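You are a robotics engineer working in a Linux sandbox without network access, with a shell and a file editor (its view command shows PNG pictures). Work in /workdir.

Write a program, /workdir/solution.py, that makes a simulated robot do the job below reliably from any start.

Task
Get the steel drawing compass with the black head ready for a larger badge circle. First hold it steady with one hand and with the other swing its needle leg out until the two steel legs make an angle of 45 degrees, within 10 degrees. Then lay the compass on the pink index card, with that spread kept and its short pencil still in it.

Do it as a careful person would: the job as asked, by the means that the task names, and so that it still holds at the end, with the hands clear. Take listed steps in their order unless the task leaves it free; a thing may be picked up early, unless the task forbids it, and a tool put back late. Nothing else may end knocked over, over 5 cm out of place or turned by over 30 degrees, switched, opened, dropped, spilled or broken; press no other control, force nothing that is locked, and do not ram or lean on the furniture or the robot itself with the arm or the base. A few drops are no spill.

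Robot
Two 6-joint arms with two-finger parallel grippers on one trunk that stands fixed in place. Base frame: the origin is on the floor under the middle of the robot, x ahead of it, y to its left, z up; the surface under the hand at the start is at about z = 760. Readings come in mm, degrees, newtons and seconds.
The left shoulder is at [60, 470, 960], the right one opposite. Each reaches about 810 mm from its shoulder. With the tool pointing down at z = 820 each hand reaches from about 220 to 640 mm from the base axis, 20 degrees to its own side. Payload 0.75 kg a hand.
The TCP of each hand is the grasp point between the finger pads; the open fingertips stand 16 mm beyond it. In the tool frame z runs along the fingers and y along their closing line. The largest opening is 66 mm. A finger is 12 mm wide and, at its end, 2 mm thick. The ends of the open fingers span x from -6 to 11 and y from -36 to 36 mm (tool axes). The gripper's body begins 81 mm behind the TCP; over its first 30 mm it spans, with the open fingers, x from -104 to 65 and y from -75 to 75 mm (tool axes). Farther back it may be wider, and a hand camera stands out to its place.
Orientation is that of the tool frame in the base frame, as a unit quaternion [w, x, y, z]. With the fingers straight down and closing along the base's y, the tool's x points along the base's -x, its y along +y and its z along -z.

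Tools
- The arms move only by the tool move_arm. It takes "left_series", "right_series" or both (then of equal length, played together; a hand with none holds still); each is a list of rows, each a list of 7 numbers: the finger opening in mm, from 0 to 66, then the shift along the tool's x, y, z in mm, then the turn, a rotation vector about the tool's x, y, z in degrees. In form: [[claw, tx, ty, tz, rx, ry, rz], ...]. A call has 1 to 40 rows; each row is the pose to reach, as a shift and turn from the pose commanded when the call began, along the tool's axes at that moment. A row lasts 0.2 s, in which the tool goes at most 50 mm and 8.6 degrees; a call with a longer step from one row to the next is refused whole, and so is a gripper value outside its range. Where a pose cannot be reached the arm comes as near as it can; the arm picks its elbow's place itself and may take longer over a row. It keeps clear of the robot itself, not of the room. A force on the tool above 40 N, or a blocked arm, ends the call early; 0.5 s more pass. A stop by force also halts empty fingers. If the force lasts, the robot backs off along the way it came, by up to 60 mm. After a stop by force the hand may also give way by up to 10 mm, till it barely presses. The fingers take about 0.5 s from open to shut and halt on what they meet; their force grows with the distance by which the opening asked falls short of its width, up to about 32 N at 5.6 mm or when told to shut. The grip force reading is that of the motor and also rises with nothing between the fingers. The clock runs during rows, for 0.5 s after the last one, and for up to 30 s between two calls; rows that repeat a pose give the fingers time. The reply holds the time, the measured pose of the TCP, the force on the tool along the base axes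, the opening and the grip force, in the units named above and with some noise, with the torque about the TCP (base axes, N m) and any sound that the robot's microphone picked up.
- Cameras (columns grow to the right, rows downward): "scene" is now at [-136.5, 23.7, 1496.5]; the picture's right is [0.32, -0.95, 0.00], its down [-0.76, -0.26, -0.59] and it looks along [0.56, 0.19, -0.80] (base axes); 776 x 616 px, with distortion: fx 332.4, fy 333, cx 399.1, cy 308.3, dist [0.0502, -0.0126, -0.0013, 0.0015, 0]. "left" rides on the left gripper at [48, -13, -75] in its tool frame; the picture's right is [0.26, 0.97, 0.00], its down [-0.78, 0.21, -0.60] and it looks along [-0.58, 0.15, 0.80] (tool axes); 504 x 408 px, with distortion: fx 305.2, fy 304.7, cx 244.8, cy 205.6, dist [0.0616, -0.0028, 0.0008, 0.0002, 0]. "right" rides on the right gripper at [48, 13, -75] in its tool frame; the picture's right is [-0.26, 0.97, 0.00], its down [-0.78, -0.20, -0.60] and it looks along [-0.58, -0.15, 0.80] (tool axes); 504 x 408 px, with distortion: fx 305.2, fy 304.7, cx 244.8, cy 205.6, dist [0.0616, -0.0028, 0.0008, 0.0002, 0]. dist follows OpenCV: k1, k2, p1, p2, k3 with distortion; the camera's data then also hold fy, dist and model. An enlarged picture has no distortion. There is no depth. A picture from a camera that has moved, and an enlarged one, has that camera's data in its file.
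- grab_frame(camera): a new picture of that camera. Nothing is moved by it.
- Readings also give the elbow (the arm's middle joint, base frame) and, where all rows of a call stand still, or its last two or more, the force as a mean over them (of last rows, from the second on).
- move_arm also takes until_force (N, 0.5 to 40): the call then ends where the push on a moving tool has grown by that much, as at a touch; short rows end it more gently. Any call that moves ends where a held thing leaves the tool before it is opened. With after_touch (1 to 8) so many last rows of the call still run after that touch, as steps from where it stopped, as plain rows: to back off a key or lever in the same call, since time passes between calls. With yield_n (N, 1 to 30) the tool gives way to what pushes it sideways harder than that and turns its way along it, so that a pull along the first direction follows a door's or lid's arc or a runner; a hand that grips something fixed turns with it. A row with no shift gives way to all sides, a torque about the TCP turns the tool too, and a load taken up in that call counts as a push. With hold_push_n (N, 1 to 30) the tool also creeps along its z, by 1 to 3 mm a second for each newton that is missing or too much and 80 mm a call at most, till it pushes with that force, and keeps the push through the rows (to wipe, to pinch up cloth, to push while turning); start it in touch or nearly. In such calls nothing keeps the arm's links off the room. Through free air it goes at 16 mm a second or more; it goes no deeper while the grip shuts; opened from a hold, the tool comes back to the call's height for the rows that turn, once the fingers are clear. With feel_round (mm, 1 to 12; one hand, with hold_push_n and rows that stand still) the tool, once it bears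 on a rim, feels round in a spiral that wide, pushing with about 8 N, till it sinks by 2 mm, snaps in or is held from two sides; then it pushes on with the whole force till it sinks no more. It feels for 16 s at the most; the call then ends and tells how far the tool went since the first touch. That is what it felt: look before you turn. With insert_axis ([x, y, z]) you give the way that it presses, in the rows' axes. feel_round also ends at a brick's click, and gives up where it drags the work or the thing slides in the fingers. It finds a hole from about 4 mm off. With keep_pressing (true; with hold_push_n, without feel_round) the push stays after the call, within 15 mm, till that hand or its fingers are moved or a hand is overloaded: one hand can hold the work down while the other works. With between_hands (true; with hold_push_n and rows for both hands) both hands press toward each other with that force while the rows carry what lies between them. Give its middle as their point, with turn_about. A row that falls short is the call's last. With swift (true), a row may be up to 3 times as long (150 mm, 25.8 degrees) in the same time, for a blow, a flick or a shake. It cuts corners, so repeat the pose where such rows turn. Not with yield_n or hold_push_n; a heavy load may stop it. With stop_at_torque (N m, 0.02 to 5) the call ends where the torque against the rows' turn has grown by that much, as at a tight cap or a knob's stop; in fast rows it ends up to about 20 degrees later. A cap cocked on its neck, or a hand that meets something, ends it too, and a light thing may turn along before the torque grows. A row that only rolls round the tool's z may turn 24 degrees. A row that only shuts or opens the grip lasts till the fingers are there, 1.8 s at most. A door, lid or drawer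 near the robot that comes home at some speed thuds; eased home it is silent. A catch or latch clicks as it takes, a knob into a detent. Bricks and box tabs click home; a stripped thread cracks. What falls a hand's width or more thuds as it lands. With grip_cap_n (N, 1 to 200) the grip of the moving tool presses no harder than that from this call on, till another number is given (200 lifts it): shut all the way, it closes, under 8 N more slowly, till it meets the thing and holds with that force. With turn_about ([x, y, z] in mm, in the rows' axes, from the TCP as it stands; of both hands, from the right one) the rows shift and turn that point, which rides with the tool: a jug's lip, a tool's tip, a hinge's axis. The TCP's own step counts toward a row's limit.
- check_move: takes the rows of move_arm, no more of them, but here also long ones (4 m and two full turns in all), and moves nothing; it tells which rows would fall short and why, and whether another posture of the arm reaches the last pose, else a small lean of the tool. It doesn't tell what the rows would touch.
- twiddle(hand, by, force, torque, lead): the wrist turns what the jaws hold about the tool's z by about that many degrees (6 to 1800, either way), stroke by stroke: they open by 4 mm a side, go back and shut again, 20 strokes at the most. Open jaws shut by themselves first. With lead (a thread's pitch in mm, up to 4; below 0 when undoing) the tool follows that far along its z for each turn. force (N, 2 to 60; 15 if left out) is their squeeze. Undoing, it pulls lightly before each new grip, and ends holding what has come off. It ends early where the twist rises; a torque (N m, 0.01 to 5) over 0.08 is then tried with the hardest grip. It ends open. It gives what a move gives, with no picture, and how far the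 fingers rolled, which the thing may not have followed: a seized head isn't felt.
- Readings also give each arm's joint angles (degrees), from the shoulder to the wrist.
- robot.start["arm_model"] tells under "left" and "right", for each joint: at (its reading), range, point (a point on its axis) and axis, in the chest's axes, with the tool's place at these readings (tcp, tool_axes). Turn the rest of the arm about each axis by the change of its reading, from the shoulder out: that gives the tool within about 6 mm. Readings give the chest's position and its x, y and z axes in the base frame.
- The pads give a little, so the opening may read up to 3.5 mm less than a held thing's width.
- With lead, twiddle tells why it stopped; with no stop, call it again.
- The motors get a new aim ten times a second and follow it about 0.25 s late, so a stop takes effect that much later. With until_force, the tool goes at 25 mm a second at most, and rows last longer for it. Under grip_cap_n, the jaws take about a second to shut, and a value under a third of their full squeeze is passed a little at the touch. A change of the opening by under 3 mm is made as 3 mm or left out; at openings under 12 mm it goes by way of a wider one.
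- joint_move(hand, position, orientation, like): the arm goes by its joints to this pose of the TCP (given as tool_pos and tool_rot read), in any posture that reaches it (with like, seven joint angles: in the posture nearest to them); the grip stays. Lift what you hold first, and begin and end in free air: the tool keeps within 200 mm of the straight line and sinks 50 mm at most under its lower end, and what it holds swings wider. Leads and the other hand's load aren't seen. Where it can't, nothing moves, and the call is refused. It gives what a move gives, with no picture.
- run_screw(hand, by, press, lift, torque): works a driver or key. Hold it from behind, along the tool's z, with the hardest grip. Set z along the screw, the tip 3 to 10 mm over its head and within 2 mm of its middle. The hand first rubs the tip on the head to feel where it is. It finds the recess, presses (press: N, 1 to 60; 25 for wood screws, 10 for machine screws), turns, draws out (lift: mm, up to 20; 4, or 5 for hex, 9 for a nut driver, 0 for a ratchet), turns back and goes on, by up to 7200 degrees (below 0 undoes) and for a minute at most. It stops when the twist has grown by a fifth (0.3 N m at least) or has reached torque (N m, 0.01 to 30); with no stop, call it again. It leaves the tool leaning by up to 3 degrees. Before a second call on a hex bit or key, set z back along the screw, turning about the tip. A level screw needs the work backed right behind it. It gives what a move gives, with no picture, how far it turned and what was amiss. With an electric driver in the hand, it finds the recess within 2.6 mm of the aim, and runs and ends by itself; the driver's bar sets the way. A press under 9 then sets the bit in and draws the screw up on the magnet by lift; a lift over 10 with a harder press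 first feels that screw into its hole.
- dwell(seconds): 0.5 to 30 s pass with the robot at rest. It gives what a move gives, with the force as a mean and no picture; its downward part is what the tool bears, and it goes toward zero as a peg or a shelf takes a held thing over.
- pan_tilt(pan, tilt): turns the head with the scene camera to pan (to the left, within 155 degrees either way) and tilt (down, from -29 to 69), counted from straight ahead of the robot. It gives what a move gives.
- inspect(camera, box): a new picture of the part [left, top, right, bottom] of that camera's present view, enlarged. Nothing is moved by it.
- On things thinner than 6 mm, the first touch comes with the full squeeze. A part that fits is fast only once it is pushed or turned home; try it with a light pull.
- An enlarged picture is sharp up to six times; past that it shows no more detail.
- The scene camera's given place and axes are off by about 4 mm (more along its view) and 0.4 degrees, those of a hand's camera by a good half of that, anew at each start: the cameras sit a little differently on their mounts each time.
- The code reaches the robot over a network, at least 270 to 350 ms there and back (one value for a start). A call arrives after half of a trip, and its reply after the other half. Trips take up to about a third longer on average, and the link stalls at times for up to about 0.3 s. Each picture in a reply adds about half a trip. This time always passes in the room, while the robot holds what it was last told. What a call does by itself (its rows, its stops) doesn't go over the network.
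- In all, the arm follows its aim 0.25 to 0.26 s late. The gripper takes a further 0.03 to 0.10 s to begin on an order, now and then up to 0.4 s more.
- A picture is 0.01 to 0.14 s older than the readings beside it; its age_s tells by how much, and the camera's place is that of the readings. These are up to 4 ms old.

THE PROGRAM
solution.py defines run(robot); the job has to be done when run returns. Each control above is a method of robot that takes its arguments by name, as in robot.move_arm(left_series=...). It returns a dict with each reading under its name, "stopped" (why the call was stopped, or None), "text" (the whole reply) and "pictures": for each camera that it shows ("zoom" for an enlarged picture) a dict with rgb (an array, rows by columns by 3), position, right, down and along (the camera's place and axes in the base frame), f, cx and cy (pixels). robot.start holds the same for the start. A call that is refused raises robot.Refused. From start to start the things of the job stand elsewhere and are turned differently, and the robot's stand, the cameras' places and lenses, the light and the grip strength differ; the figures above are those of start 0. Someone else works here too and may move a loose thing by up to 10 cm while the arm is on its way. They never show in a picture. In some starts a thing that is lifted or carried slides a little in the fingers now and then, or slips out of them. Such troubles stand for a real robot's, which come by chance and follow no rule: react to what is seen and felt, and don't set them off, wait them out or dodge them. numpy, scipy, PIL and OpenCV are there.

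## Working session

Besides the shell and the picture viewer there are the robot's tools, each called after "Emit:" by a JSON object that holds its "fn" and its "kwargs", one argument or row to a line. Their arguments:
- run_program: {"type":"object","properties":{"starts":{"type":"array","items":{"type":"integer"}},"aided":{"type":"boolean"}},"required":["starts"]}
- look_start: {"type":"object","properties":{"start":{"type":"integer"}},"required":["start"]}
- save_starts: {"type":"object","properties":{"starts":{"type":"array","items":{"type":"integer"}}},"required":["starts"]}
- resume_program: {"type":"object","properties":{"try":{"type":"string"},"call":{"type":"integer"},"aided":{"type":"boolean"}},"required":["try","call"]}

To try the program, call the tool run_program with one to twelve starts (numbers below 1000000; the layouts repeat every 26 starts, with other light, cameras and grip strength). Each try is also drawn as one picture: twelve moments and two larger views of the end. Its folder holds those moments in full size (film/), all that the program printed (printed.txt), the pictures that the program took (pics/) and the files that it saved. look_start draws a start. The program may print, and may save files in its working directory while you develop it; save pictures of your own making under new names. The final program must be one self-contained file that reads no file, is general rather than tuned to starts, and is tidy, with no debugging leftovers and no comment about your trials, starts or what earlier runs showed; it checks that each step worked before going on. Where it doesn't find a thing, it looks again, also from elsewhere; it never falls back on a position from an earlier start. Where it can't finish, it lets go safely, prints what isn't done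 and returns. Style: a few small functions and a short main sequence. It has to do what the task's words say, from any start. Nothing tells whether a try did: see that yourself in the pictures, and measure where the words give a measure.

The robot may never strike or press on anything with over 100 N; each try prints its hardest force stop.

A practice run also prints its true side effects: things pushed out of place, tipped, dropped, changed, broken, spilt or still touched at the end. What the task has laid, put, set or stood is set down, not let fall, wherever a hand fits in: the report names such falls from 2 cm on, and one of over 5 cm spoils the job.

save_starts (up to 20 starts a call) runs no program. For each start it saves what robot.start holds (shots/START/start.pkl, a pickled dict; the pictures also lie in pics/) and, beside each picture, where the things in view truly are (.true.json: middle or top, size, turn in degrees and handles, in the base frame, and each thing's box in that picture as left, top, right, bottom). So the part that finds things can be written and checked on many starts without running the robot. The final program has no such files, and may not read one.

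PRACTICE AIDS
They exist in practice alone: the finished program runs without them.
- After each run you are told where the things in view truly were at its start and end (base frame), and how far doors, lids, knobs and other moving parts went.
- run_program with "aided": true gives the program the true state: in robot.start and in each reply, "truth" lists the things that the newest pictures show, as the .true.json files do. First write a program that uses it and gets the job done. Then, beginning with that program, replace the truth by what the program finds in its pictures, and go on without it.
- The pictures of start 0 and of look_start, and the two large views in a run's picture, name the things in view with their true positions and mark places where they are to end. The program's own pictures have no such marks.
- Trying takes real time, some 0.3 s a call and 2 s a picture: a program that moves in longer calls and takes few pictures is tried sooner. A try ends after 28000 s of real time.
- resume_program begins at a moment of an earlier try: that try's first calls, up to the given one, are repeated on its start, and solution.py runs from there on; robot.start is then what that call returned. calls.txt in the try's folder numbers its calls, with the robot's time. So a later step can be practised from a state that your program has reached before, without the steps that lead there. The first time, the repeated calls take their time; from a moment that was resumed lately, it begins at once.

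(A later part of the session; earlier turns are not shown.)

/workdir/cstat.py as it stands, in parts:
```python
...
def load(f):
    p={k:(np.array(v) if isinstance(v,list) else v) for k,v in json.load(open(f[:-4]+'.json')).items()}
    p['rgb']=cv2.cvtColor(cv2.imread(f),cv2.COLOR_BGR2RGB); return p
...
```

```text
truly, at the end (base frame, mm): drawing compass middle [270.0, -41.0, 767.0], turned 32.0 degrees; compass needle leg middle [237.0, -55.0, 766.0], turned to 47.1 degrees (shut 6.0, open 90.0); index card middle [262.0, -37.0, 761.0], turned 129.0 degrees; small paper disc middle [515.0, -347.0, 760.0], its own corners [[495.0, -345.0, 760.0], [513.0, -367.0, 760.0], [535.0, -349.0, 760.0], [517.0, -327.0, 760.0]], 100% lying open; ribbon middle [545.0, -423.0, 761.0], its own corners [[487.0, -410.0, 760.0], [489.0, -431.0, 760.0], [602.0, -434.0, 760.0], [600.0, -413.0, 760.0]], 100% lying open; medium paper disc middle [520.0, -275.0, 760.0], its own corners [[493.0, -262.0, 760.0], [507.0, -302.0, 760.0], [547.0, -288.0, 760.0], [533.0, -248.0, 760.0]], 100% lying open; ribbon middle [550.0, -475.0, 761.0], its own corners [[494.0, -459.0, 760.0], [495.0, -480.0, 760.0], [606.0, -491.0, 760.0], [606.0, -469.0, 760.0]], 100% lying open; drawing sheet middle [588.0, 418.0, 760.0], its own corners [[487.0, 569.0, 760.0], [479.0, 272.0, 760.0], [689.0, 267.0, 760.0], [697.0, 564.0, 760.0]], 100% lying open; ribbon middle [556.0, -527.0, 761.0], its own corners [[501.0, -507.0, 760.0], [500.0, -528.0, 761.0], [611.0, -546.0, 760.0], [612.0, -525.0, 760.0]], 100% lying open; large paper disc middle [525.0, -185.0, 760.0], its own corners [[497.0, -157.0, 760.0], [497.0, -213.0, 760.0], [553.0, -213.0, 760.0], [554.0, -157.0, 760.0]], 100% lying open; safety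 pin middle [635.0, -320.0, 761.0], turned -55.0 degrees; round badge card middle [675.0, -400.0, 761.0], turned -90.0 degrees; compass head middle [267.0, -80.0, 768.0], turned to 23.6 degrees (shut 0.0, open 48.0); round badge card middle [685.0, -485.0, 761.0], turned -90.0 degrees; large paper disc middle [645.0, -200.0, 760.0], its own corners [[612.0, -177.0, 760.0], [622.0, -232.0, 760.0], [677.0, -223.0, 760.0], [668.0, -167.0, 760.0]], 100% lying open; long pencil middle [735.0, 400.0, 764.0], turned -86.0 degrees
truly, parts that move: compass needle leg turns from 6 (shut) to 90 (open) degrees: 23.6 at the start, 23.6 to 47.3 on the way, 47.1 at the end; compass head turns from 0 (shut) to 48 (open) degrees: 11.8 at the start, 11.8 to 23.6 on the way, 23.6 at the end; compass clamp nut turns from 0 (shut) to 180 (open) degrees: 0 at the start, 0 to 0 on the way, 0 at the end
Done: the compass lies on the card, spread to 45 degrees.

start 31012: the program ran to its end; ended at 225 s after 166 calls; force stops 0; side effects: none; picture: runs/029_start31012/film.png
truly, at the start (base frame, mm): drawing compass middle [462.0, 57.0, 765.0], turned -90.0 degrees; compass needle leg middle [469.0, 77.0, 764.0], turned to 23.6 degrees (shut 6.0, open 90.0); index card middle [373.0, -115.0, 761.0], turned -138.0 degrees; compass head middle [430.0, 80.0, 765.0], turned to 11.8 degrees (shut 0.0, open 48.0); short pencil middle [474.0, 44.0, 766.0], turned -15.0 degrees; left table drawer middle [456.0, 310.0, 665.0], slid to 0.0 (shut 0.0, open 300.0); drawing sheet middle [638.0, 318.0, 760.0], its own corners [[537.0, 469.0, 760.0], [529.0, 172.0, 760.0], [739.0, 167.0, 760.0], [747.0, 464.0, 760.0]], 100% lying open; large paper disc middle [575.0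, -285.0, 760.0], its own corners [[547.0, -257.0, 760.0], [547.0, -313.0, 760.0], [603.0, -313.0, 760.0], [604.0, -257.0, 760.0]], 100% lying open; steel ruler middle [661.0, -66.0, 760.0], turned -90.0 degrees; right table drawer middle [456.0, -310.0, 665.0], slid to 0.0 (shut 0.0, open 300.0); medium paper disc middle [570.0, -375.0, 760.0], its own corners [[543.0, -362.0, 760.0], [557.0, -403.0, 760.0], [597.0, -388.0, 760.0], [583.0, -348.0, 760.0]], 100% lying open
truly, at the end (base frame, mm): drawing compass middle [374.0, -126.0, 767.0], turned -48.0 degrees; compass needle leg middle [355.0, -96.0, 765.0], turned to 45.8 degrees (shut 6.0, open 90.0); index card middle [375.0, -121.0, 761.0], turned -137.0 degrees; medium paper disc middle [570.0, -375.0, 760.0], its own corners [[543.0, -362.0, 760.0], [557.0, -403.0, 760.0], [597.0, -388.0, 760.0], [583.0, -348.0, 760.0]], 100% lying open; small paper disc middle [565.0, -447.0, 760.0], its own corners [[545.0, -445.0, 760.0], [563.0, -467.0, 760.0], [585.0, -449.0, 760.0], [567.0, -427.0, 760.0]], 100% lying open; large paper disc middle [575.0, -285.0, 760.0], its own corners [[547.0, -257.0, 760.0], [547.0, -313.0, 760.0], [603.0, -313.0, 760.0], [604.0, -257.0, 760.0]], 100% lying open; right table drawer middle [456.0, -310.0, 665.0], slid to 0.0 (shut 0.0, open 300.0); short pencil middle [392.0, -128.0, 768.0], turned 28.0 degrees; left table drawer middle [456.0, 310.0, 665.0], slid to 0.0 (shut 0.0, open 300.0); ribbon middle [595.0, -523.0, 761.0], its own corners [[537.0, -510.0, 760.0], [539.0, -531.0, 760.0], [652.0, -534.0, 760.0], [650.0, -513.0, 760.0]], 100% lying open; compass head middle [335.0, -130.0, 768.0], turned to 22.9 degrees (shut 0.0, open 48.0); compass clamp nut middle [411.0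, -128.0, 768.0], turned to 0.0 degrees (shut 0.0, open 180.0); drawing sheet middle [638.0, 318.0, 760.0], its own corners [[537.0, 469.0, 760.0], [529.0, 172.0, 760.0], [739.0, 167.0, 760.0], [747.0, 464.0, 760.0]], 100% lying open; ribbon middle [600.0, -575.0, 761.0], its own corners [[544.0, -559.0, 760.0], [545.0, -580.0, 760.0], [656.0, -591.0, 760.0], [656.0, -569.0, 760.0]], 100% lying open; paper offcut middle [590.0, 600.0, 760.0], its own corners [[563.0, 629.0, 760.0], [595.0, 561.0, 760.0], [617.0, 571.0, 760.0], [585.0, 639.0, 760.0]], 100% lying open; safety pin middle [685.0, -420.0, 761.0], turned -55.0 degrees
truly, parts that move: compass needle leg turns from 6 (shut) to 90 (open) degrees: 23.6 at the start, 23.6 to 45.9 on the way, 45.8 at the end; compass head turns from 0 (shut) to 48 (open) degrees: 11.8 at the start, 11.8 to 22.9 on the way, 22.9 at the end; left table drawer slides from 0 (shut) to 300 (open) mm: 0 at the start, 0 to 0 on the way, 0 at the end; right table drawer slides from 0 (shut) to 300 (open) mm: 0 at the start, 0 to 0 on the way, 0 at the end; compass clamp nut turns from 0 (shut) to 180 (open) degrees: 0 at the start, 0 to 0 on the way, 0 at the end; glue stick knob turns from 0 (shut) to 180 (open) degrees: -0 at the start, -0 to -0 on the way, -0 at the end
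Done: the compass lies on the card, spread to 45 degrees.

start 31013: the program ran to its end; ended at 133 s after 85 calls; force stops 0; side effects: none; picture: runs/029_start31013/film.png
truly, at the start (base frame, mm): drawing compass middle [462.0, 7.0, 765.0], turned -90.0 degrees; compass needle leg middle [469.0, 27.0, 764.0], turned to 23.6 degrees (shut 6.0, open 90.0); index card middle [331.0, -25.0, 761.0], turned 17.0 degrees; short pencil middle [474.0, -6.0, 766.0], turned -15.0 degrees; compass head middle [430.0, 30.0, 765.0], turned to 11.8 degrees (shut 0.0, open 48.0); large paper disc middle [575.0, -335.0, 760.0], its own corners [[547.0, -307.0, 760.0], [547.0, -363.0, 760.0], [603.0, -363.0, 760.0], [604.0, -307.0, 760.0]], 100% lying open; steel ruler middle [661.0, -116.0, 760.0], turned -90.0 degrees; right table drawer middle [456.0, -360.0, 665.0], slid to 0.0 (shut 0.0, open 300.0); medium paper disc middle [570.0, -425.0, 760.0], its own corners [[543.0, -412.0, 760.0], [557.0, -453.0, 760.0], [597.0, -438.0, 760.0], [583.0, -398.0, 760.0]], 100% lying open; left table drawer middle [456.0, 260.0, 665.0], slid to 0.0 (shut 0.0, open 300.0); large paper disc middle [695.0, -350.0, 760.0], its own corners [[662.0, -327.0, 760.0], [672.0, -382.0, 760.0], [727.0, -373.0, 760.0], [718.0, -317.0, 760.0]], 100% lying open; small paper disc middle [565.0, -497.0, 760.0], its own corners [[545.0, -495.0, 760.0], [563.0, -517.0, 760.0], [585.0, -499.0, 760.0], [567.0, -477.0, 760.0]], 100% lying open; drawing sheet middle [638.0, 268.0, 760.0], its own corners [[537.0, 419.0, 760.0], [529.0, 122.0, 760.0], [739.0, 117.0, 760.0], [747.0, 414.0, 760.0]], 100% lying open
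truly, at the end (base frame, mm): drawing compass middle [317.0, 1.0, 767.0], turned 130.0 degrees; compass needle leg middle [336.0, -30.0, 766.0], turned to 46.3 degrees (shut 6.0, open 90.0); index card middle [330.0, -24.0, 761.0], turned 18.0 degrees; medium paper disc middle [570.0, -425.0, 760.0], its own corners [[543.0, -412.0, 760.0], [557.0, -453.0, 760.0], [597.0, -438.0, 760.0], [583.0, -398.0, 760.0]], 100% lying open; large paper disc middle [575.0, -335.0, 760.0], its own corners [[547.0, -307.0, 760.0], [547.0, -363.0, 760.0], [603.0, -363.0, 760.0], [604.0, -307.0, 760.0]], 100% lying open; small paper disc middle [565.0, -497.0, 760.0], its own corners [[545.0, -495.0, 760.0], [563.0, -517.0, 760.0], [585.0, -499.0, 760.0], [567.0, -477.0, 760.0]], 100% lying open; right table drawer middle [456.0, -360.0, 665.0], slid to 0.0 (shut 0.0, open 300.0); left table drawer middle [456.0, 260.0, 665.0], slid to 0.0 (shut 0.0, open 300.0); paper offcut middle [590.0, 550.0, 760.0], its own corners [[563.0, 579.0, 760.0], [595.0, 511.0, 760.0], [617.0, 521.0, 760.0], [585.0, 589.0, 760.0]], 100% lying open; ribbon middle [595.0, -573.0, 761.0], its own corners [[537.0, -560.0, 760.0], [539.0, -581.0, 760.0], [652.0, -584.0, 760.0], [650.0, -563.0, 760.0]], 100% lying open; drawing sheet middle [638.0, 268.0, 760.0], its own corners [[537.0, 419.0, 760.0], [529.0, 122.0, 760.0], [739.0, 117.0, 760.0], [747.0, 414.0, 760.0]], 100% lying open; large paper disc middle [695.0, -350.0, 760.0], its own corners [[662.0, -327.0, 760.0], [672.0, -382.0, 760.0], [727.0, -373.0, 760.0], [718.0, -317.0, 760.0]], 100% lying open; safety pin middle [685.0, -470.0, 761.0], turned -55.0 degrees; ribbon middle [600.0, -625.0, 761.0], its own corners [[544.0, -609.0, 760.0], [545.0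, -630.0, 760.0], [656.0, -641.0, 760.0], [656.0, -619.0, 760.0]], 100% lying open; ribbon middle [606.0, -677.0, 761.0], its own corners [[551.0, -657.0, 760.0], [550.0, -678.0, 761.0], [661.0, -696.0, 760.0], [662.0, -675.0, 760.0]], 100% lying open; compass head middle [357.0, 3.0, 768.0], turned to 23.1 degrees (shut 0.0, open 48.0)
truly, parts that move: compass needle leg turns from 6 (shut) to 90 (open) degrees: 23.6 at the start, 23.6 to 46.5 on the way, 46.3 at the end; compass head turns from 0 (shut) to 48 (open) degrees: 11.8 at the start, 11.8 to 23.2 on the way, 23.1 at the end; right table drawer slides from 0 (shut) to 300 (open) mm: 0 at the start, 0 to 0 on the way, 0 at the end; left table drawer slides from 0 (shut) to 300 (open) mm: 0 at the start, 0 to 0 on the way, 0 at the end; compass clamp nut turns from 0 (shut) to 180 (open) degrees: 0 at the start, 0 to 0 on the way, 0 at the end
Done: the compass lies on the card, spread to 42 degrees.

start 31016: the program ran to its end; ended at 143 s after 99 calls; force stops 0; side effects: none; picture: runs/029_start31016/film.png
truly, at the start (base frame, mm): drawing compass middle [462.0, 7.0, 765.0], turned -90.0 degrees; compass needle leg middle [469.0, 27.0, 764.0], turned to 23.6 degrees (shut 6.0, open 90.0); index card middle [333.0, -48.0, 761.0], turned -108.0 degrees; drawing sheet middle [638.0, 268.0, 760.0], its own corners [[537.0, 419.0, 760.0], [529.0, 122.0, 760.0], [739.0, 117.0, 760.0], [747.0, 414.0, 760.0]], 100% lying open; compass head middle [430.0, 30.0, 765.0], turned to 11.8 degrees (shut 0.0, open 48.0); left table drawer middle [456.0, 260.0, 665.0], slid to 0.0 (shut 0.0, open 300.0); short pencil middle [474.0, -6.0, 766.0], turned -15.0 degrees; long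 pencil middle [785.0, 250.0, 764.0], turned -86.0 degrees; paper offcut middle [590.0, 550.0, 760.0], its own corners [[563.0, 579.0, 760.0], [595.0, 511.0, 760.0], [617.0, 521.0, 760.0], [585.0, 589.0, 760.0]], 100% lying open; large paper disc middle [575.0, -335.0, 760.0], its own corners [[547.0, -307.0, 760.0], [547.0, -363.0, 760.0], [603.0, -363.0, 760.0], [604.0, -306.0, 760.0]], 100% lying open; paper offcut middle [685.0, 535.0, 760.0], its own corners [[697.0, 566.0, 760.0], [653.0, 528.0, 760.0], [673.0, 504.0, 760.0], [717.0, 542.0, 760.0]], 100% lying open; eraser middle [795.0, 410.0, 766.0], turned -104.0 degrees; steel ruler middle [661.0, -116.0, 760.0], turned -90.0 degrees; right table drawer middle [456.0, -360.0, 665.0], slid to 0.0 (shut 0.0, open 300.0)
truly, at the end (base frame, mm): drawing compass middle [327.0, -41.0, 767.0], turned 152.0 degrees; compass needle leg middle [355.0, -63.0, 766.0], turned to 45.9 degrees (shut 6.0, open 90.0); index card middle [333.0, -48.0, 761.0], turned -108.0 degrees; medium paper disc middle [570.0, -425.0, 760.0], its own corners [[543.0, -412.0, 760.0], [557.0, -452.0, 760.0], [597.0, -438.0, 760.0], [583.0, -398.0, 760.0]], 100% lying open; large paper disc middle [575.0, -335.0, 760.0], its own corners [[547.0, -307.0, 760.0], [547.0, -363.0, 760.0], [603.0, -363.0, 760.0], [604.0, -306.0, 760.0]], 100% lying open; small paper disc middle [565.0, -497.0, 760.0], its own corners [[546.0, -495.0, 760.0], [563.0, -517.0, 760.0], [585.0, -499.0, 760.0], [567.0, -477.0, 760.0]], 100% lying open; right table drawer middle [456.0, -360.0, 665.0], slid to 0.0 (shut 0.0, open 300.0); left table drawer middle [456.0, 260.0, 665.0], slid to 0.0 (shut 0.0, open 300.0); paper offcut middle [590.0, 550.0, 760.0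], its own corners [[563.0, 579.0, 760.0], [595.0, 511.0, 760.0], [617.0, 521.0, 760.0], [585.0, 589.0, 760.0]], 100% lying open; drawing sheet middle [638.0, 268.0, 760.0], its own corners [[537.0, 419.0, 760.0], [529.0, 122.0, 760.0], [739.0, 117.0, 760.0], [747.0, 414.0, 760.0]], 100% lying open; ribbon middle [595.0, -573.0, 761.0], its own corners [[538.0, -560.0, 760.0], [539.0, -581.0, 760.0], [652.0, -584.0, 760.0], [650.0, -563.0, 760.0]], 100% lying open; large paper disc middle [695.0, -350.0, 760.0], its own corners [[662.0, -327.0, 760.0], [672.0, -382.0, 760.0], [728.0, -373.0, 760.0], [718.0, -317.0, 760.0]], 100% lying open; safety pin middle [685.0, -470.0, 761.0], turned -55.0 degrees; ribbon middle [600.0, -625.0, 761.0], its own corners [[544.0, -609.0, 760.0], [545.0, -630.0, 760.0], [656.0, -641.0, 760.0], [656.0, -619.0, 760.0]], 100% lying open; compass clamp nut middle [292.0, -53.0, 768.0], turned to 0.0 degrees (shut 0.0, open 180.0); short pencil middle [309.0, -46.0, 768.0], turned -133.0 degrees
truly, parts that move: compass needle leg turns from 6 (shut) to 90 (open) degrees: 23.6 at the start, 23.6 to 45.9 on the way, 45.9 at the end; compass head turns from 0 (shut) to 48 (open) degrees: 11.8 at the start, 11.8 to 22.9 on the way, 22.9 at the end; left table drawer slides from 0 (shut) to 300 (open) mm: 0 at the start, 0 to 0 on the way, 0 at the end; right table drawer slides from 0 (shut) to 300 (open) mm: 0 at the start, 0 to 0 on the way, 0 at the end; compass clamp nut turns from 0 (shut) to 180 (open) degrees: 0 at the start, 0 to 0 on the way, 0 at the end
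Done: the compass lies on the card, spread to 41 degrees.

start 31019: the program ran to its end; ended at 156 s after 107 calls; force stops 0; side effects: none; picture: runs/029_start31019/film.png
truly, at the start (base frame, mm): drawing compass middle [412.0, 57.0, 765.0], turned -90.0 degrees; compass needle leg middle [419.0, 77.0, 764.0], turned to 23.6 degrees (shut 6.0, open 90.0); index card middle [396.0, -72.0, 761.0], turned -91.0 degrees; compass clamp nut middle [438.0, 31.0, 766.0], turned to 0.0 degrees (shut 0.0, open 180.0); short pencil middle [424.0, 44.0, 766.0], turned -15.0 degrees; compass head middle [380.0, 80.0, 765.0], turned to 11.8 degrees (shut 0.0, open 48.0); large paper disc middle [525.0, -285.0, 760.0], its own corners [[497.0, -257.0, 760.0], [497.0, -313.0, 760.0], [553.0, -313.0, 760.0], [554.0, -257.0, 760.0]], 100% lying open; steel ruler middle [611.0, -66.0, 760.0], turned -90.0 degrees; medium paper disc middle [520.0, -375.0, 760.0], its own corners [[493.0, -362.0, 760.0], [507.0, -402.0, 760.0], [547.0, -388.0, 760.0], [533.0, -348.0, 760.0]], 100% lying open; large paper disc middle [645.0, -300.0, 760.0], its own corners [[612.0, -277.0, 760.0], [622.0, -332.0, 760.0], [677.0, -323.0, 760.0], [668.0, -267.0, 760.0]], 100% lying open; drawing sheet middle [588.0, 318.0, 760.0], its own corners [[487.0, 469.0, 760.0], [479.0, 172.0, 760.0], [689.0, 167.0, 760.0], [697.0, 464.0, 760.0]], 100% lying open; small paper disc middle [515.0, -447.0, 760.0], its own corners [[495.0, -445.0, 760.0], [513.0, -467.0, 760.0], [535.0, -449.0, 760.0], [517.0, -427.0, 760.0]], 100% lying open; glue cap middle [770.0, -130.0, 838.0], turned -90.0 degrees; glue stick middle [770.0, -130.0, 803.0], turned -90.0 degrees; pen cap middle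 [740.0, -36.0, 765.0], turned 2.0 degrees; glue stick knob middle [770.0, -130.0, 765.0], turned to -0.0 degrees (shut 0.0, open 180.0)
truly, at the end (base frame, mm): drawing compass middle [424.0, 18.0, 767.0], turned 175.0 degrees; compass needle leg middle [459.0, 9.0, 765.0], turned to 45.9 degrees (shut 6.0, open 90.0); index card middle [423.0, 16.0, 761.0], turned -87.0 degrees; medium paper disc middle [520.0, -375.0, 760.0], its own corners [[493.0, -362.0, 760.0], [507.0, -402.0, 760.0], [547.0, -388.0, 760.0], [533.0, -348.0, 760.0]], 100% lying open; small paper disc middle [515.0, -447.0, 760.0], its own corners [[495.0, -445.0, 760.0], [513.0, -467.0, 760.0], [535.0, -449.0, 760.0], [517.0, -427.0, 760.0]], 100% lying open; large paper disc middle [525.0, -285.0, 760.0], its own corners [[497.0, -257.0, 760.0], [497.0, -313.0, 760.0], [553.0, -313.0, 760.0], [554.0, -257.0, 760.0]], 100% lying open; ribbon middle [545.0, -523.0, 761.0], its own corners [[487.0, -510.0, 760.0], [489.0, -531.0, 760.0], [602.0, -534.0, 760.0], [600.0, -513.0, 760.0]], 100% lying open; drawing sheet middle [588.0, 318.0, 760.0], its own corners [[487.0, 469.0, 760.0], [479.0, 172.0, 760.0], [689.0, 167.0, 760.0], [697.0, 464.0, 760.0]], 100% lying open; ribbon middle [550.0, -575.0, 761.0], its own corners [[494.0, -559.0, 760.0], [495.0, -580.0, 760.0], [606.0, -591.0, 760.0], [606.0, -569.0, 760.0]], 100% lying open; safety pin middle [635.0, -420.0, 761.0], turned -55.0 degrees; paper offcut middle [540.0, 600.0, 760.0], its own corners [[513.0, 629.0, 760.0], [545.0, 561.0, 760.0], [567.0, 571.0, 760.0], [535.0, 639.0, 760.0]], 100% lying open; large paper disc middle [645.0, -300.0, 760.0], its own corners [[612.0, -277.0, 760.0], [622.0, -332.0, 760.0], [677.0, -323.0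, 760.0], [668.0, -267.0, 760.0]], 100% lying open; ribbon middle [556.0, -627.0, 761.0], its own corners [[501.0, -607.0, 760.0], [500.0, -628.0, 761.0], [611.0, -646.0, 760.0], [612.0, -625.0, 760.0]], 100% lying open; round badge card middle [675.0, -500.0, 761.0], turned -90.0 degrees; paper offcut middle [635.0, 585.0, 760.0], its own corners [[647.0, 615.0, 760.0], [603.0, 578.0, 760.0], [623.0, 554.0, 760.0], [667.0, 592.0, 760.0]], 100% lying open; compass head middle [451.0, 48.0, 768.0], turned to 23.0 degrees (shut 0.0, open 48.0)
truly, parts that move: compass needle leg turns from 6 (shut) to 90 (open) degrees: 23.6 at the start, 23.6 to 46.3 on the way, 45.9 at the end; compass clamp nut turns from 0 (shut) to 180 (open) degrees: 0 at the start, 0 to 0 on the way, 0 at the end; compass head turns from 0 (shut) to 48 (open) degrees: 11.8 at the start, 11.8 to 23.1 on the way, 23 at the end; glue stick knob turns from 0 (shut) to 180 (open) degrees: -0 at the start, -0 to -0 on the way, -0 at the end
Done: the compass lies on the card, spread to 40 degrees.

start 31022: the program ran to its end; ended at 148 s after 104 calls; force stops 0; side effects: none; picture: runs/029_start31022/film.png
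truly, at the start (base frame, mm): drawing compass middle [412.0, 7.0, 765.0], turned -90.0 degrees; compass needle leg middle [419.0, 27.0, 764.0], turned to 23.6 degrees (shut 6.0, open 90.0); index card middle [419.0, -183.0, 761.0], turned -121.0 degrees; large paper disc middle [525.0, -335.0, 760.0], its own corners [[497.0, -307.0, 760.0], [497.0, -363.0, 760.0], [553.0, -363.0, 760.0], [554.0, -307.0, 760.0]], 100% lying open; compass head middle [380.0, 30.0, 765.0], turned to 11.8 degrees (shut 0.0, open 48.0); short pencil middle [424.0, -6.0, 766.0], turned -15.0 degrees; medium paper disc middle [520.0, -425.0, 760.0], its own corners [[493.0, -412.0, 760.0], [507.0, -452.0, 760.0], [547.0, -438.0, 760.0], [533.0, -398.0, 760.0]], 100% lying open; large paper disc middle [645.0, -350.0, 760.0], its own corners [[612.0, -327.0, 760.0], [622.0, -382.0, 760.0], [677.0, -373.0, 760.0], [668.0, -317.0, 760.0]], 100% lying open; steel ruler middle [611.0, -116.0, 760.0], turned -90.0 degrees; small paper disc middle [515.0, -497.0, 760.0], its own corners [[495.0, -495.0, 760.0], [513.0, -517.0, 760.0], [535.0, -499.0, 760.0], [517.0, -477.0, 760.0]], 100% lying open; glue cap middle [770.0, -180.0, 838.0], turned -90.0 degrees; glue stick middle [770.0, -180.0, 803.0], turned -90.0 degrees; drawing sheet middle [588.0, 268.0, 760.0], its own corners [[487.0, 419.0, 760.0], [479.0, 122.0, 760.0], [689.0, 117.0, 760.0], [697.0, 414.0, 760.0]], 100% lying open; ribbon middle [545.0, -573.0, 761.0], its own corners [[487.0, -560.0, 760.0], [489.0, -581.0, 760.0], [602.0, -584.0, 760.0], [600.0, -563.0, 760.0]], 100% lying open; glue stick knob middle [770.0, -180.0, 765.0], turned to -0.0 degrees (shut 0.0, open 180.0); pen cap middle [740.0, -86.0, 765.0], turned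 2.0 degrees
truly, at the end (base frame, mm): drawing compass middle [432.0, -189.0, 767.0], turned -28.0 degrees; compass needle leg middle [404.0, -167.0, 766.0], turned to 44.8 degrees (shut 6.0, open 90.0); index card middle [421.0, -187.0, 761.0], turned -121.0 degrees; medium paper disc middle [520.0, -425.0, 760.0], its own corners [[493.0, -412.0, 760.0], [507.0, -452.0, 760.0], [547.0, -438.0, 760.0], [533.0, -398.0, 760.0]], 100% lying open; large paper disc middle [525.0, -335.0, 760.0], its own corners [[497.0, -307.0, 760.0], [497.0, -363.0, 760.0], [553.0, -363.0, 760.0], [554.0, -307.0, 760.0]], 100% lying open; compass head middle [396.0, -206.0, 768.0], turned to 22.4 degrees (shut 0.0, open 48.0); small paper disc middle [515.0, -497.0, 760.0], its own corners [[495.0, -495.0, 760.0], [513.0, -517.0, 760.0], [535.0, -499.0, 760.0], [517.0, -477.0, 760.0]], 100% lying open; short pencil middle [449.0, -184.0, 768.0], turned 47.0 degrees; compass clamp nut middle [467.0, -178.0, 768.0], turned to 0.0 degrees (shut 0.0, open 180.0); paper offcut middle [540.0, 550.0, 760.0], its own corners [[513.0, 579.0, 760.0], [545.0, 511.0, 760.0], [567.0, 521.0, 760.0], [535.0, 589.0, 760.0]], 100% lying open; drawing sheet middle [588.0, 268.0, 760.0], its own corners [[487.0, 419.0, 760.0], [479.0, 122.0, 760.0], [689.0, 117.0, 760.0], [697.0, 414.0, 760.0]], 100% lying open; ribbon middle [545.0, -573.0, 761.0], its own corners [[487.0, -560.0, 760.0], [489.0, -581.0, 760.0], [602.0, -584.0, 760.0], [600.0, -563.0, 760.0]], 100% lying open; large paper disc middle [645.0, -350.0, 760.0], its own corners [[612.0, -327.0, 760.0], [622.0, -382.0, 760.0], [677.0, -373.0, 760.0], [668.0, -317.0, 760.0]], 100% lying open; safety pin middle [635.0, -470.0, 761.0], turned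 -55.0 degrees; ribbon middle [550.0, -625.0, 761.0], its own corners [[494.0, -609.0, 760.0], [495.0, -630.0, 760.0], [606.0, -641.0, 760.0], [606.0, -619.0, 760.0]], 100% lying open; round badge card middle [675.0, -550.0, 761.0], turned -90.0 degrees
truly, parts that move: compass needle leg turns from 6 (shut) to 90 (open) degrees: 23.6 at the start, 23.6 to 45.1 on the way, 44.8 at the end; compass head turns from 0 (shut) to 48 (open) degrees: 11.8 at the start, 11.8 to 22.6 on the way, 22.4 at the end; glue stick knob turns from 0 (shut) to 180 (open) degrees: -0 at the start, -0 to -0 on the way, -0 at the end; compass clamp nut turns from 0 (shut) to 180 (open) degrees: 0 at the start, 0 to 0 on the way, 0 at the end
Done: the compass lies on the card, spread to 44 degrees.

start 31024: the program ran to its end; ended at 444 s after 265 calls; force stops 0; side effects: compass on the floor; compass pencil on the floor; picture: runs/029_start31024/film.png
truly, at the start (base frame, mm): drawing compass middle [534.0, 685.0, 765.0], turned -45.0 degrees; index card middle [679.0, 430.0, 761.0], turned -136.0 degrees; compass head middle [495.0, 679.0, 765.0], turned to 11.8 degrees (shut 0.0, open 48.0); short pencil middle [552.0, 685.0, 766.0], turned 30.0 degrees
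truly, at the end (base frame, mm): drawing compass middle [622.0, -297.0, 5.0], turned -157.0 degrees; compass needle leg middle [639.0, -297.0, 4.0], turned to 16.5 degrees (shut 6.0, open 90.0); index card middle [679.0, 430.0, 761.0], turned -136.0 degrees
truly, parts that move: compass head turns from 0 (shut) to 48 (open) degrees: 11.8 at the start, 11.8 to 11.9 on the way, 11.9 at the end; compass needle leg turns from 6 (shut) to 90 (open) degrees: 23.6 at the start, 16.5 to 23.8 on the way, 16.5 at the end; compass clamp nut turns from 0 (shut) to 180 (open) degrees: 0 at the start, 0 to 0 on the way, 0 at the end; left table drawer slides from 0 (shut) to 300 (open) mm: 0 at the start, 0 to 0 on the way, 0 at the end; right table drawer slides from 0 (shut) to 300 (open) mm: 0 at the start, 0 to 0 on the way, 0 at the end
Setback: the left hand doesn't hold the compass as it should
Setback: the left hand doesn't see the compass where it should be
Not done: the compass with its pencil and the card were not both found

start 31026: the program ran to its end; ended at 148 s after 98 calls; force stops 0; side effects: none; picture: runs/029_start31026/film.png
truly, at the start (base frame, mm): drawing compass middle [462.0, 57.0, 765.0], turned -90.0 degrees; compass needle leg middle [469.0, 77.0, 764.0], turned to 23.6 degrees (shut 6.0, open 90.0); index card middle [316.0, 15.0, 761.0], turned -44.0 degrees; compass head middle [430.0, 80.0, 765.0], turned to 11.8 degrees (shut 0.0, open 48.0); short pencil middle [474.0, 44.0, 766.0], turned -15.0 degrees; compass clamp nut middle [488.0, 31.0, 766.0], turned to 0.0 degrees (shut 0.0, open 180.0); left table drawer middle [456.0, 310.0, 665.0], slid to 0.0 (shut 0.0, open 300.0); drawing sheet middle [638.0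, 318.0, 760.0], its own corners [[537.0, 469.0, 760.0], [529.0, 172.0, 760.0], [739.0, 167.0, 760.0], [747.0, 464.0, 760.0]], 100% lying open; steel ruler middle [661.0, -66.0, 760.0], turned -90.0 degrees
truly, at the end (base frame, mm): drawing compass middle [307.0, 22.0, 767.0], turned -150.0 degrees; compass needle leg middle [340.0, 35.0, 766.0], turned to 45.7 degrees (shut 6.0, open 90.0); index card middle [316.0, 15.0, 761.0], turned -44.0 degrees; medium paper disc middle [570.0, -375.0, 760.0], its own corners [[543.0, -362.0, 760.0], [557.0, -403.0, 760.0], [597.0, -388.0, 760.0], [583.0, -348.0, 760.0]], 100% lying open; small paper disc middle [565.0, -447.0, 760.0], its own corners [[545.0, -445.0, 760.0], [563.0, -467.0, 760.0], [585.0, -449.0, 760.0], [567.0, -427.0, 760.0]], 100% lying open; large paper disc middle [575.0, -285.0, 760.0], its own corners [[547.0, -257.0, 760.0], [547.0, -313.0, 760.0], [603.0, -313.0, 760.0], [604.0, -257.0, 760.0]], 100% lying open; left table drawer middle [456.0, 310.0, 665.0], slid to 0.0 (shut 0.0, open 300.0); right table drawer middle [456.0, -310.0, 665.0], slid to 0.0 (shut 0.0, open 300.0); ribbon middle [595.0, -523.0, 761.0], its own corners [[537.0, -510.0, 760.0], [539.0, -531.0, 760.0], [652.0, -534.0, 760.0], [650.0, -513.0, 760.0]], 100% lying open; drawing sheet middle [638.0, 318.0, 760.0], its own corners [[537.0, 469.0, 760.0], [529.0, 172.0, 760.0], [739.0, 167.0, 760.0], [747.0, 464.0, 760.0]], 100% lying open; ribbon middle [600.0, -575.0, 761.0], its own corners [[544.0, -559.0, 760.0], [545.0, -580.0, 760.0], [656.0, -591.0, 760.0], [656.0, -569.0, 760.0]], 100% lying open; paper offcut middle [590.0, 600.0, 760.0], its own corners [[563.0, 629.0, 760.0], [595.0, 561.0, 760.0], [617.0, 571.0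, 760.0], [585.0, 639.0, 760.0]], 100% lying open; safety pin middle [685.0, -420.0, 761.0], turned -55.0 degrees; compass head middle [312.0, 62.0, 768.0], turned to 22.8 degrees (shut 0.0, open 48.0); large paper disc middle [695.0, -300.0, 760.0], its own corners [[662.0, -277.0, 760.0], [672.0, -332.0, 760.0], [727.0, -323.0, 760.0], [718.0, -267.0, 760.0]], 100% lying open; ribbon middle [606.0, -627.0, 761.0], its own corners [[551.0, -607.0, 760.0], [550.0, -628.0, 761.0], [661.0, -646.0, 760.0], [662.0, -625.0, 760.0]], 100% lying open
truly, parts that move: compass needle leg turns from 6 (shut) to 90 (open) degrees: 23.6 at the start, 23.6 to 45.7 on the way, 45.7 at the end; compass head turns from 0 (shut) to 48 (open) degrees: 11.8 at the start, 11.8 to 22.8 on the way, 22.8 at the end; compass clamp nut turns from 0 (shut) to 180 (open) degrees: 0 at the start, 0 to 0 on the way, 0 at the end; left table drawer slides from 0 (shut) to 300 (open) mm: 0 at the start, 0 to 0 on the way, 0 at the end; right table drawer slides from 0 (shut) to 300 (open) mm: 0 at the start, 0 to 0 on the way, 0 at the end; glue stick knob turns from 0 (shut) to 180 (open) degrees: -0 at the start, -0 to -0 on the way, -0 at the end
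Done: the compass lies on the card, spread to 42 degrees.

start 31028: the program ran to its end; ended at 133 s after 89 calls; force stops 0; side effects: none; picture: runs/029_start31028/film.png
truly, at the start (base frame, mm): drawing compass middle [412.0, 57.0, 765.0], turned -90.0 degrees; compass needle leg middle [419.0, 77.0, 764.0], turned to 23.6 degrees (shut 6.0, open 90.0); index card middle [421.0, -122.0, 761.0], turned -86.0 degrees; compass head middle [380.0, 80.0, 765.0], turned to 11.8 degrees (shut 0.0, open 48.0); short pencil middle [424.0, 44.0, 766.0], turned -15.0 degrees; compass clamp nut middle [438.0, 31.0, 766.0], turned to 0.0 degrees (shut 0.0, open 180.0); drawing sheet middle [588.0, 318.0, 760.0], its own corners [[487.0, 469.0, 760.0], [479.0, 172.0, 760.0], [689.0, 167.0, 760.0], [697.0, 464.0, 760.0]], 100% lying open; large paper disc middle [525.0, -285.0, 760.0], its own corners [[497.0, -257.0, 760.0], [497.0, -313.0, 760.0], [553.0, -313.0, 760.0], [554.0, -256.0, 760.0]], 100% lying open; steel ruler middle [611.0, -66.0, 760.0], turned -90.0 degrees; medium paper disc middle [520.0, -375.0, 760.0], its own corners [[493.0, -362.0, 760.0], [507.0, -402.0, 760.0], [547.0, -388.0, 760.0], [533.0, -348.0, 760.0]], 100% lying open
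truly, at the end (base frame, mm): drawing compass middle [410.0, -122.0, 767.0], turned -166.0 degrees; compass needle leg middle [446.0, -118.0, 766.0], turned to 46.9 degrees (shut 6.0, open 90.0); index card middle [421.0, -122.0, 761.0], turned -86.0 degrees; medium paper disc middle [520.0, -375.0, 760.0], its own corners [[493.0, -362.0, 760.0], [507.0, -402.0, 760.0], [547.0, -388.0, 760.0], [533.0, -348.0, 760.0]], 100% lying open; small paper disc middle [515.0, -447.0, 760.0], its own corners [[496.0, -445.0, 760.0], [513.0, -467.0, 760.0], [535.0, -449.0, 760.0], [517.0, -427.0, 760.0]], 100% lying open; large paper disc middle [525.0, -285.0, 760.0], its own corners [[497.0, -257.0, 760.0], [497.0, -313.0, 760.0], [553.0, -313.0, 760.0], [554.0, -256.0, 760.0]], 100% lying open; ribbon middle [545.0, -523.0, 761.0], its own corners [[488.0, -510.0, 760.0], [489.0, -531.0, 760.0], [602.0, -534.0, 760.0], [600.0, -513.0, 760.0]], 100% lying open; drawing sheet middle [588.0, 318.0, 760.0], its own corners [[487.0, 469.0, 760.0], [479.0, 172.0, 760.0], [689.0, 167.0, 760.0], [697.0, 464.0, 760.0]], 100% lying open; compass clamp nut middle [392.0, -154.0, 768.0], turned to 0.0 degrees (shut 0.0, open 180.0); short pencil middle [400.0, -138.0, 768.0], turned -90.0 degrees; ribbon middle [550.0, -575.0, 761.0], its own corners [[494.0, -559.0, 760.0], [495.0, -580.0, 760.0], [606.0, -591.0, 760.0], [606.0, -569.0, 760.0]], 100% lying open; safety pin middle [635.0, -420.0, 761.0], turned -55.0 degrees; paper offcut middle [540.0, 600.0, 760.0], its own corners [[513.0, 629.0, 760.0], [545.0, 561.0, 760.0], [567.0, 571.0, 760.0], [535.0, 639.0, 760.0]], 100% lying open; large paper disc middle [645.0, -300.0, 760.0], its own corners [[612.0, -277.0, 760.0], [622.0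, -332.0, 760.0], [678.0, -323.0, 760.0], [668.0, -267.0, 760.0]], 100% lying open; ribbon middle [556.0, -627.0, 761.0], its own corners [[501.0, -607.0, 760.0], [500.0, -628.0, 761.0], [611.0, -645.0, 760.0], [612.0, -625.0, 760.0]], 100% lying open; compass head middle [425.0, -85.0, 768.0], turned to 23.5 degrees (shut 0.0, open 48.0)
truly, parts that move: compass needle leg turns from 6 (shut) to 90 (open) degrees: 23.6 at the start, 23.6 to 46.9 on the way, 46.9 at the end; compass head turns from 0 (shut) to 48 (open) degrees: 11.8 at the start, 11.8 to 23.5 on the way, 23.5 at the end; compass clamp nut turns from 0 (shut) to 180 (open) degrees: 0 at the start, 0 to 0 on the way, 0 at the end; glue stick knob turns from 0 (shut) to 180 (open) degrees: -0 at the start, -0 to -0 on the way, -0 at the end
Done: the compass lies on the card, spread to 44 degrees.

start 31030: the program ran to its end; ended at 130 s after 94 calls; force stops 0; side effects: none; picture: runs/029_start31030/film.png
truly, at the start (base frame, mm): drawing compass middle [412.0, 57.0, 765.0], turned -90.0 degrees; compass needle leg middle [419.0, 77.0, 764.0], turned to 23.6 degrees (shut 6.0, open 90.0); index card middle [333.0, -170.0, 761.0], turned -45.0 degrees; compass head middle [380.0, 80.0, 765.0], turned to 11.8 degrees (shut 0.0, open 48.0); short pencil middle [424.0, 44.0, 766.0], turned -15.0 degrees; compass clamp nut middle [438.0, 31.0, 766.0], turned to 0.0 degrees (shut 0.0, open 180.0); drawing sheet middle [588.0, 318.0, 760.0], its own corners [[487.0, 469.0, 760.0], [479.0, 172.0, 760.0], [689.0, 167.0, 760.0], [697.0, 464.0, 760.0]], 100% lying open; large paper disc middle [525.0, -285.0, 760.0], its own corners [[497.0, -257.0, 760.0], [497.0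, -313.0, 760.0], [553.0, -313.0, 760.0], [554.0, -257.0, 760.0]], 100% lying open; steel ruler middle [611.0, -66.0, 760.0], turned -90.0 degrees; medium paper disc middle [520.0, -375.0, 760.0], its own corners [[493.0, -362.0, 760.0], [507.0, -402.0, 760.0], [547.0, -388.0, 760.0], [533.0, -348.0, 760.0]], 100% lying open; large paper disc middle [645.0, -300.0, 760.0], its own corners [[612.0, -277.0, 760.0], [622.0, -332.0, 760.0], [677.0, -323.0, 760.0], [668.0, -267.0, 760.0]], 100% lying open; long pencil middle [735.0, 300.0, 764.0], turned -86.0 degrees
truly, at the end (base frame, mm): drawing compass middle [323.0, -174.0, 767.0], turned -139.0 degrees; compass needle leg middle [353.0, -155.0, 766.0], turned to 45.4 degrees (shut 6.0, open 90.0); index card middle [331.0, -171.0, 761.0], turned -45.0 degrees; medium paper disc middle [520.0, -375.0, 760.0], its own corners [[493.0, -362.0, 760.0], [507.0, -402.0, 760.0], [547.0, -388.0, 760.0], [533.0, -348.0, 760.0]], 100% lying open; small paper disc middle [515.0, -447.0, 760.0], its own corners [[495.0, -445.0, 760.0], [513.0, -467.0, 760.0], [535.0, -449.0, 760.0], [517.0, -427.0, 760.0]], 100% lying open; compass clamp nut middle [321.0, -210.0, 768.0], turned to 0.0 degrees (shut 0.0, open 180.0); large paper disc middle [525.0, -285.0, 760.0], its own corners [[497.0, -257.0, 760.0], [497.0, -313.0, 760.0], [553.0, -313.0, 760.0], [554.0, -257.0, 760.0]], 100% lying open; short pencil middle [321.0, -192.0, 768.0], turned -63.0 degrees; ribbon middle [545.0, -523.0, 761.0], its own corners [[487.0, -510.0, 760.0], [489.0, -531.0, 760.0], [602.0, -534.0, 760.0], [600.0, -513.0, 760.0]], 100% lying open; drawing sheet middle [588.0, 318.0, 760.0], its own corners [[487.0, 469.0, 760.0], [479.0, 172.0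, 760.0], [689.0, 167.0, 760.0], [697.0, 464.0, 760.0]], 100% lying open; compass head middle [319.0, -134.0, 768.0], turned to 22.7 degrees (shut 0.0, open 48.0); ribbon middle [550.0, -575.0, 761.0], its own corners [[494.0, -559.0, 760.0], [495.0, -580.0, 760.0], [606.0, -591.0, 760.0], [606.0, -569.0, 760.0]], 100% lying open; safety pin middle [635.0, -420.0, 761.0], turned -55.0 degrees; paper offcut middle [540.0, 600.0, 760.0], its own corners [[513.0, 629.0, 760.0], [545.0, 561.0, 760.0], [567.0, 571.0, 760.0], [535.0, 639.0, 760.0]], 100% lying open; large paper disc middle [645.0, -300.0, 760.0], its own corners [[612.0, -277.0, 760.0], [622.0, -332.0, 760.0], [677.0, -323.0, 760.0], [668.0, -267.0, 760.0]], 100% lying open; ribbon middle [556.0, -627.0, 761.0], its own corners [[501.0, -607.0, 760.0], [500.0, -628.0, 761.0], [611.0, -646.0, 760.0], [612.0, -625.0, 760.0]], 100% lying open
truly, parts that move: compass needle leg turns from 6 (shut) to 90 (open) degrees: 23.6 at the start, 23.6 to 45.4 on the way, 45.4 at the end; compass head turns from 0 (shut) to 48 (open) degrees: 11.8 at the start, 11.8 to 22.7 on the way, 22.7 at the end; compass clamp nut turns from 0 (shut) to 180 (open) degrees: 0 at the start, 0 to 0 on the way, 0 at the end; glue stick knob turns from 0 (shut) to 180 (open) degrees: -0 at the start, -0 to -0 on the way, -0 at the end
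Done: the compass lies on the card, spread to 43 degrees.
```

```bash
cd /workdir && cmp main.py solution.py; ls runs/029_start31024/pics | grep png | grep -v zoom | tr '\n' ' '; echo; cut -c1-110 runs/029_start31024/calls.txt | sed -n '1,6p'; wc -l runs/029_start31024/calls.txt
```

```text
000_left.png 000_right.png 000_scene.png 007_scene.png 015_left.png 019_left.png 032_left.png 047_left.png 058_left.png 068_scene.png 085_scene.png 101_scene.png 116_scene.png 131_scene.png 146_scene.png 155_left.png 164_right.png 179_left.png 183_left.png 189_scene.png 203_scene.png 217_scene.png 231_scene.png 245_scene.png 259_scene.png 267_left.png 276_right.png 289_left.png 297_right.png 
1 1.3 s move_arm
2 2.3 s joint_move
3 7.3 s move_arm
4 8.4 s joint_move
5 9.6 s pan_tilt
6 9.9 s grab_frame
265 runs/029_start31024/calls.txt
```

View /workdir/runs/029_start31024/film.png

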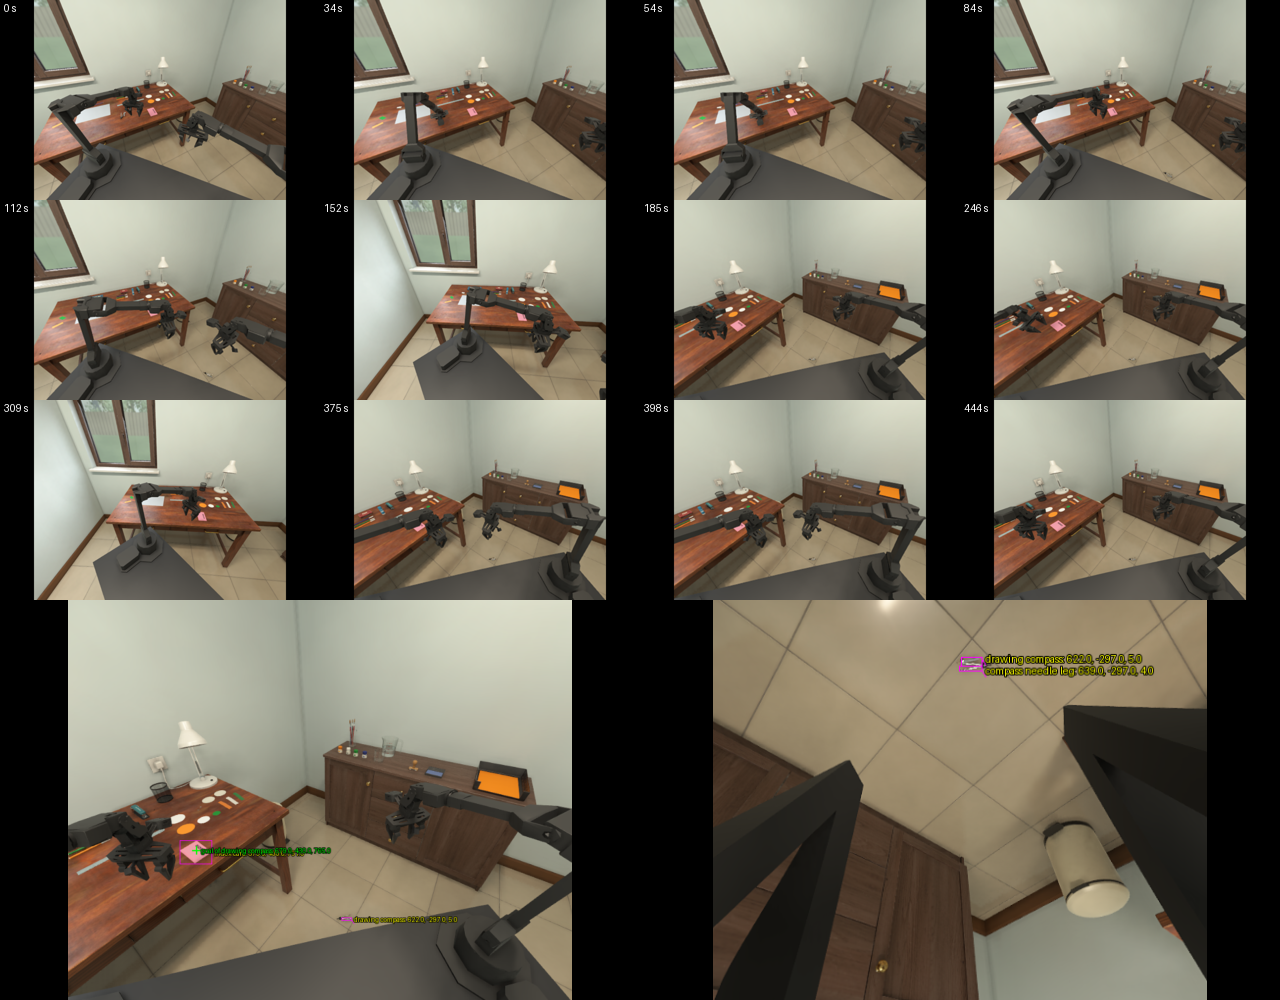

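```bash
cd /workdir && python - <<'EOF'
import cv2,numpy as np,json
d='runs/029_start31024/pics/'
fs=('032_left','047_left','058_left','155_left','164_right','179_left')
ims=[cv2.resize(cv2.imread(d+f+'.png'),(420,340)) for f in fs]
cv2.imwrite('/tmp/c1.png',np.vstack([np.hstack(ims[:3]),np.hstack(ims[3:])]))
for f in fs: print(f,json.load(open(d+f+'.json'))['position'])
EOF
sed -n '26,52p' runs/029_start31024/calls.txt | tr '\n' ';'; ls runs/029_start31024/pics | grep "1[67]._zoom.png" | tr '\n' ' '
```

```text
032_left [488.7, 677.0, 866.5]
047_left [487.4, 683.7, 865.9]
058_left [353.0, -109.2, 894.3]
155_left [261.2, 179.0, 1052.7]
164_right [261.4, -179.9, 1054.8]
179_left [558.4, 620.7, 941.6]
26 40.6 s grab_frame;27 42.1 s move_arm;28 43.1 s move_arm;29 44.1 s move_arm;30 45.1 s move_arm;31 46.1 s move_arm;32 47.1 s move_arm;33 48.2 s move_arm;34 49.2 s move_arm;35 50.2 s move_arm;36 51.2 s move_arm;37 52.8 s move_arm;38 54.1 s dwell;39 54.4 s grab_frame;40 55.9 s move_arm;41 61.9 s move_arm;42 64.3 s move_arm;43 65.3 s move_arm;44 66.3 s move_arm;45 67.3 s move_arm;46 68.6 s dwell;47 68.9 s grab_frame;48 70.8 s move_arm;49 72.4 s move_arm;50 77.8 s move_arm;51 80.8 s move_arm;52 81.9 s joint_move;160_zoom.png 162_zoom.png 163_zoom.png 165_zoom.png 166_zoom.png 167_zoom.png 168_zoom.png 169_zoom.png 171_zoom.png 172_zoom.png 
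```

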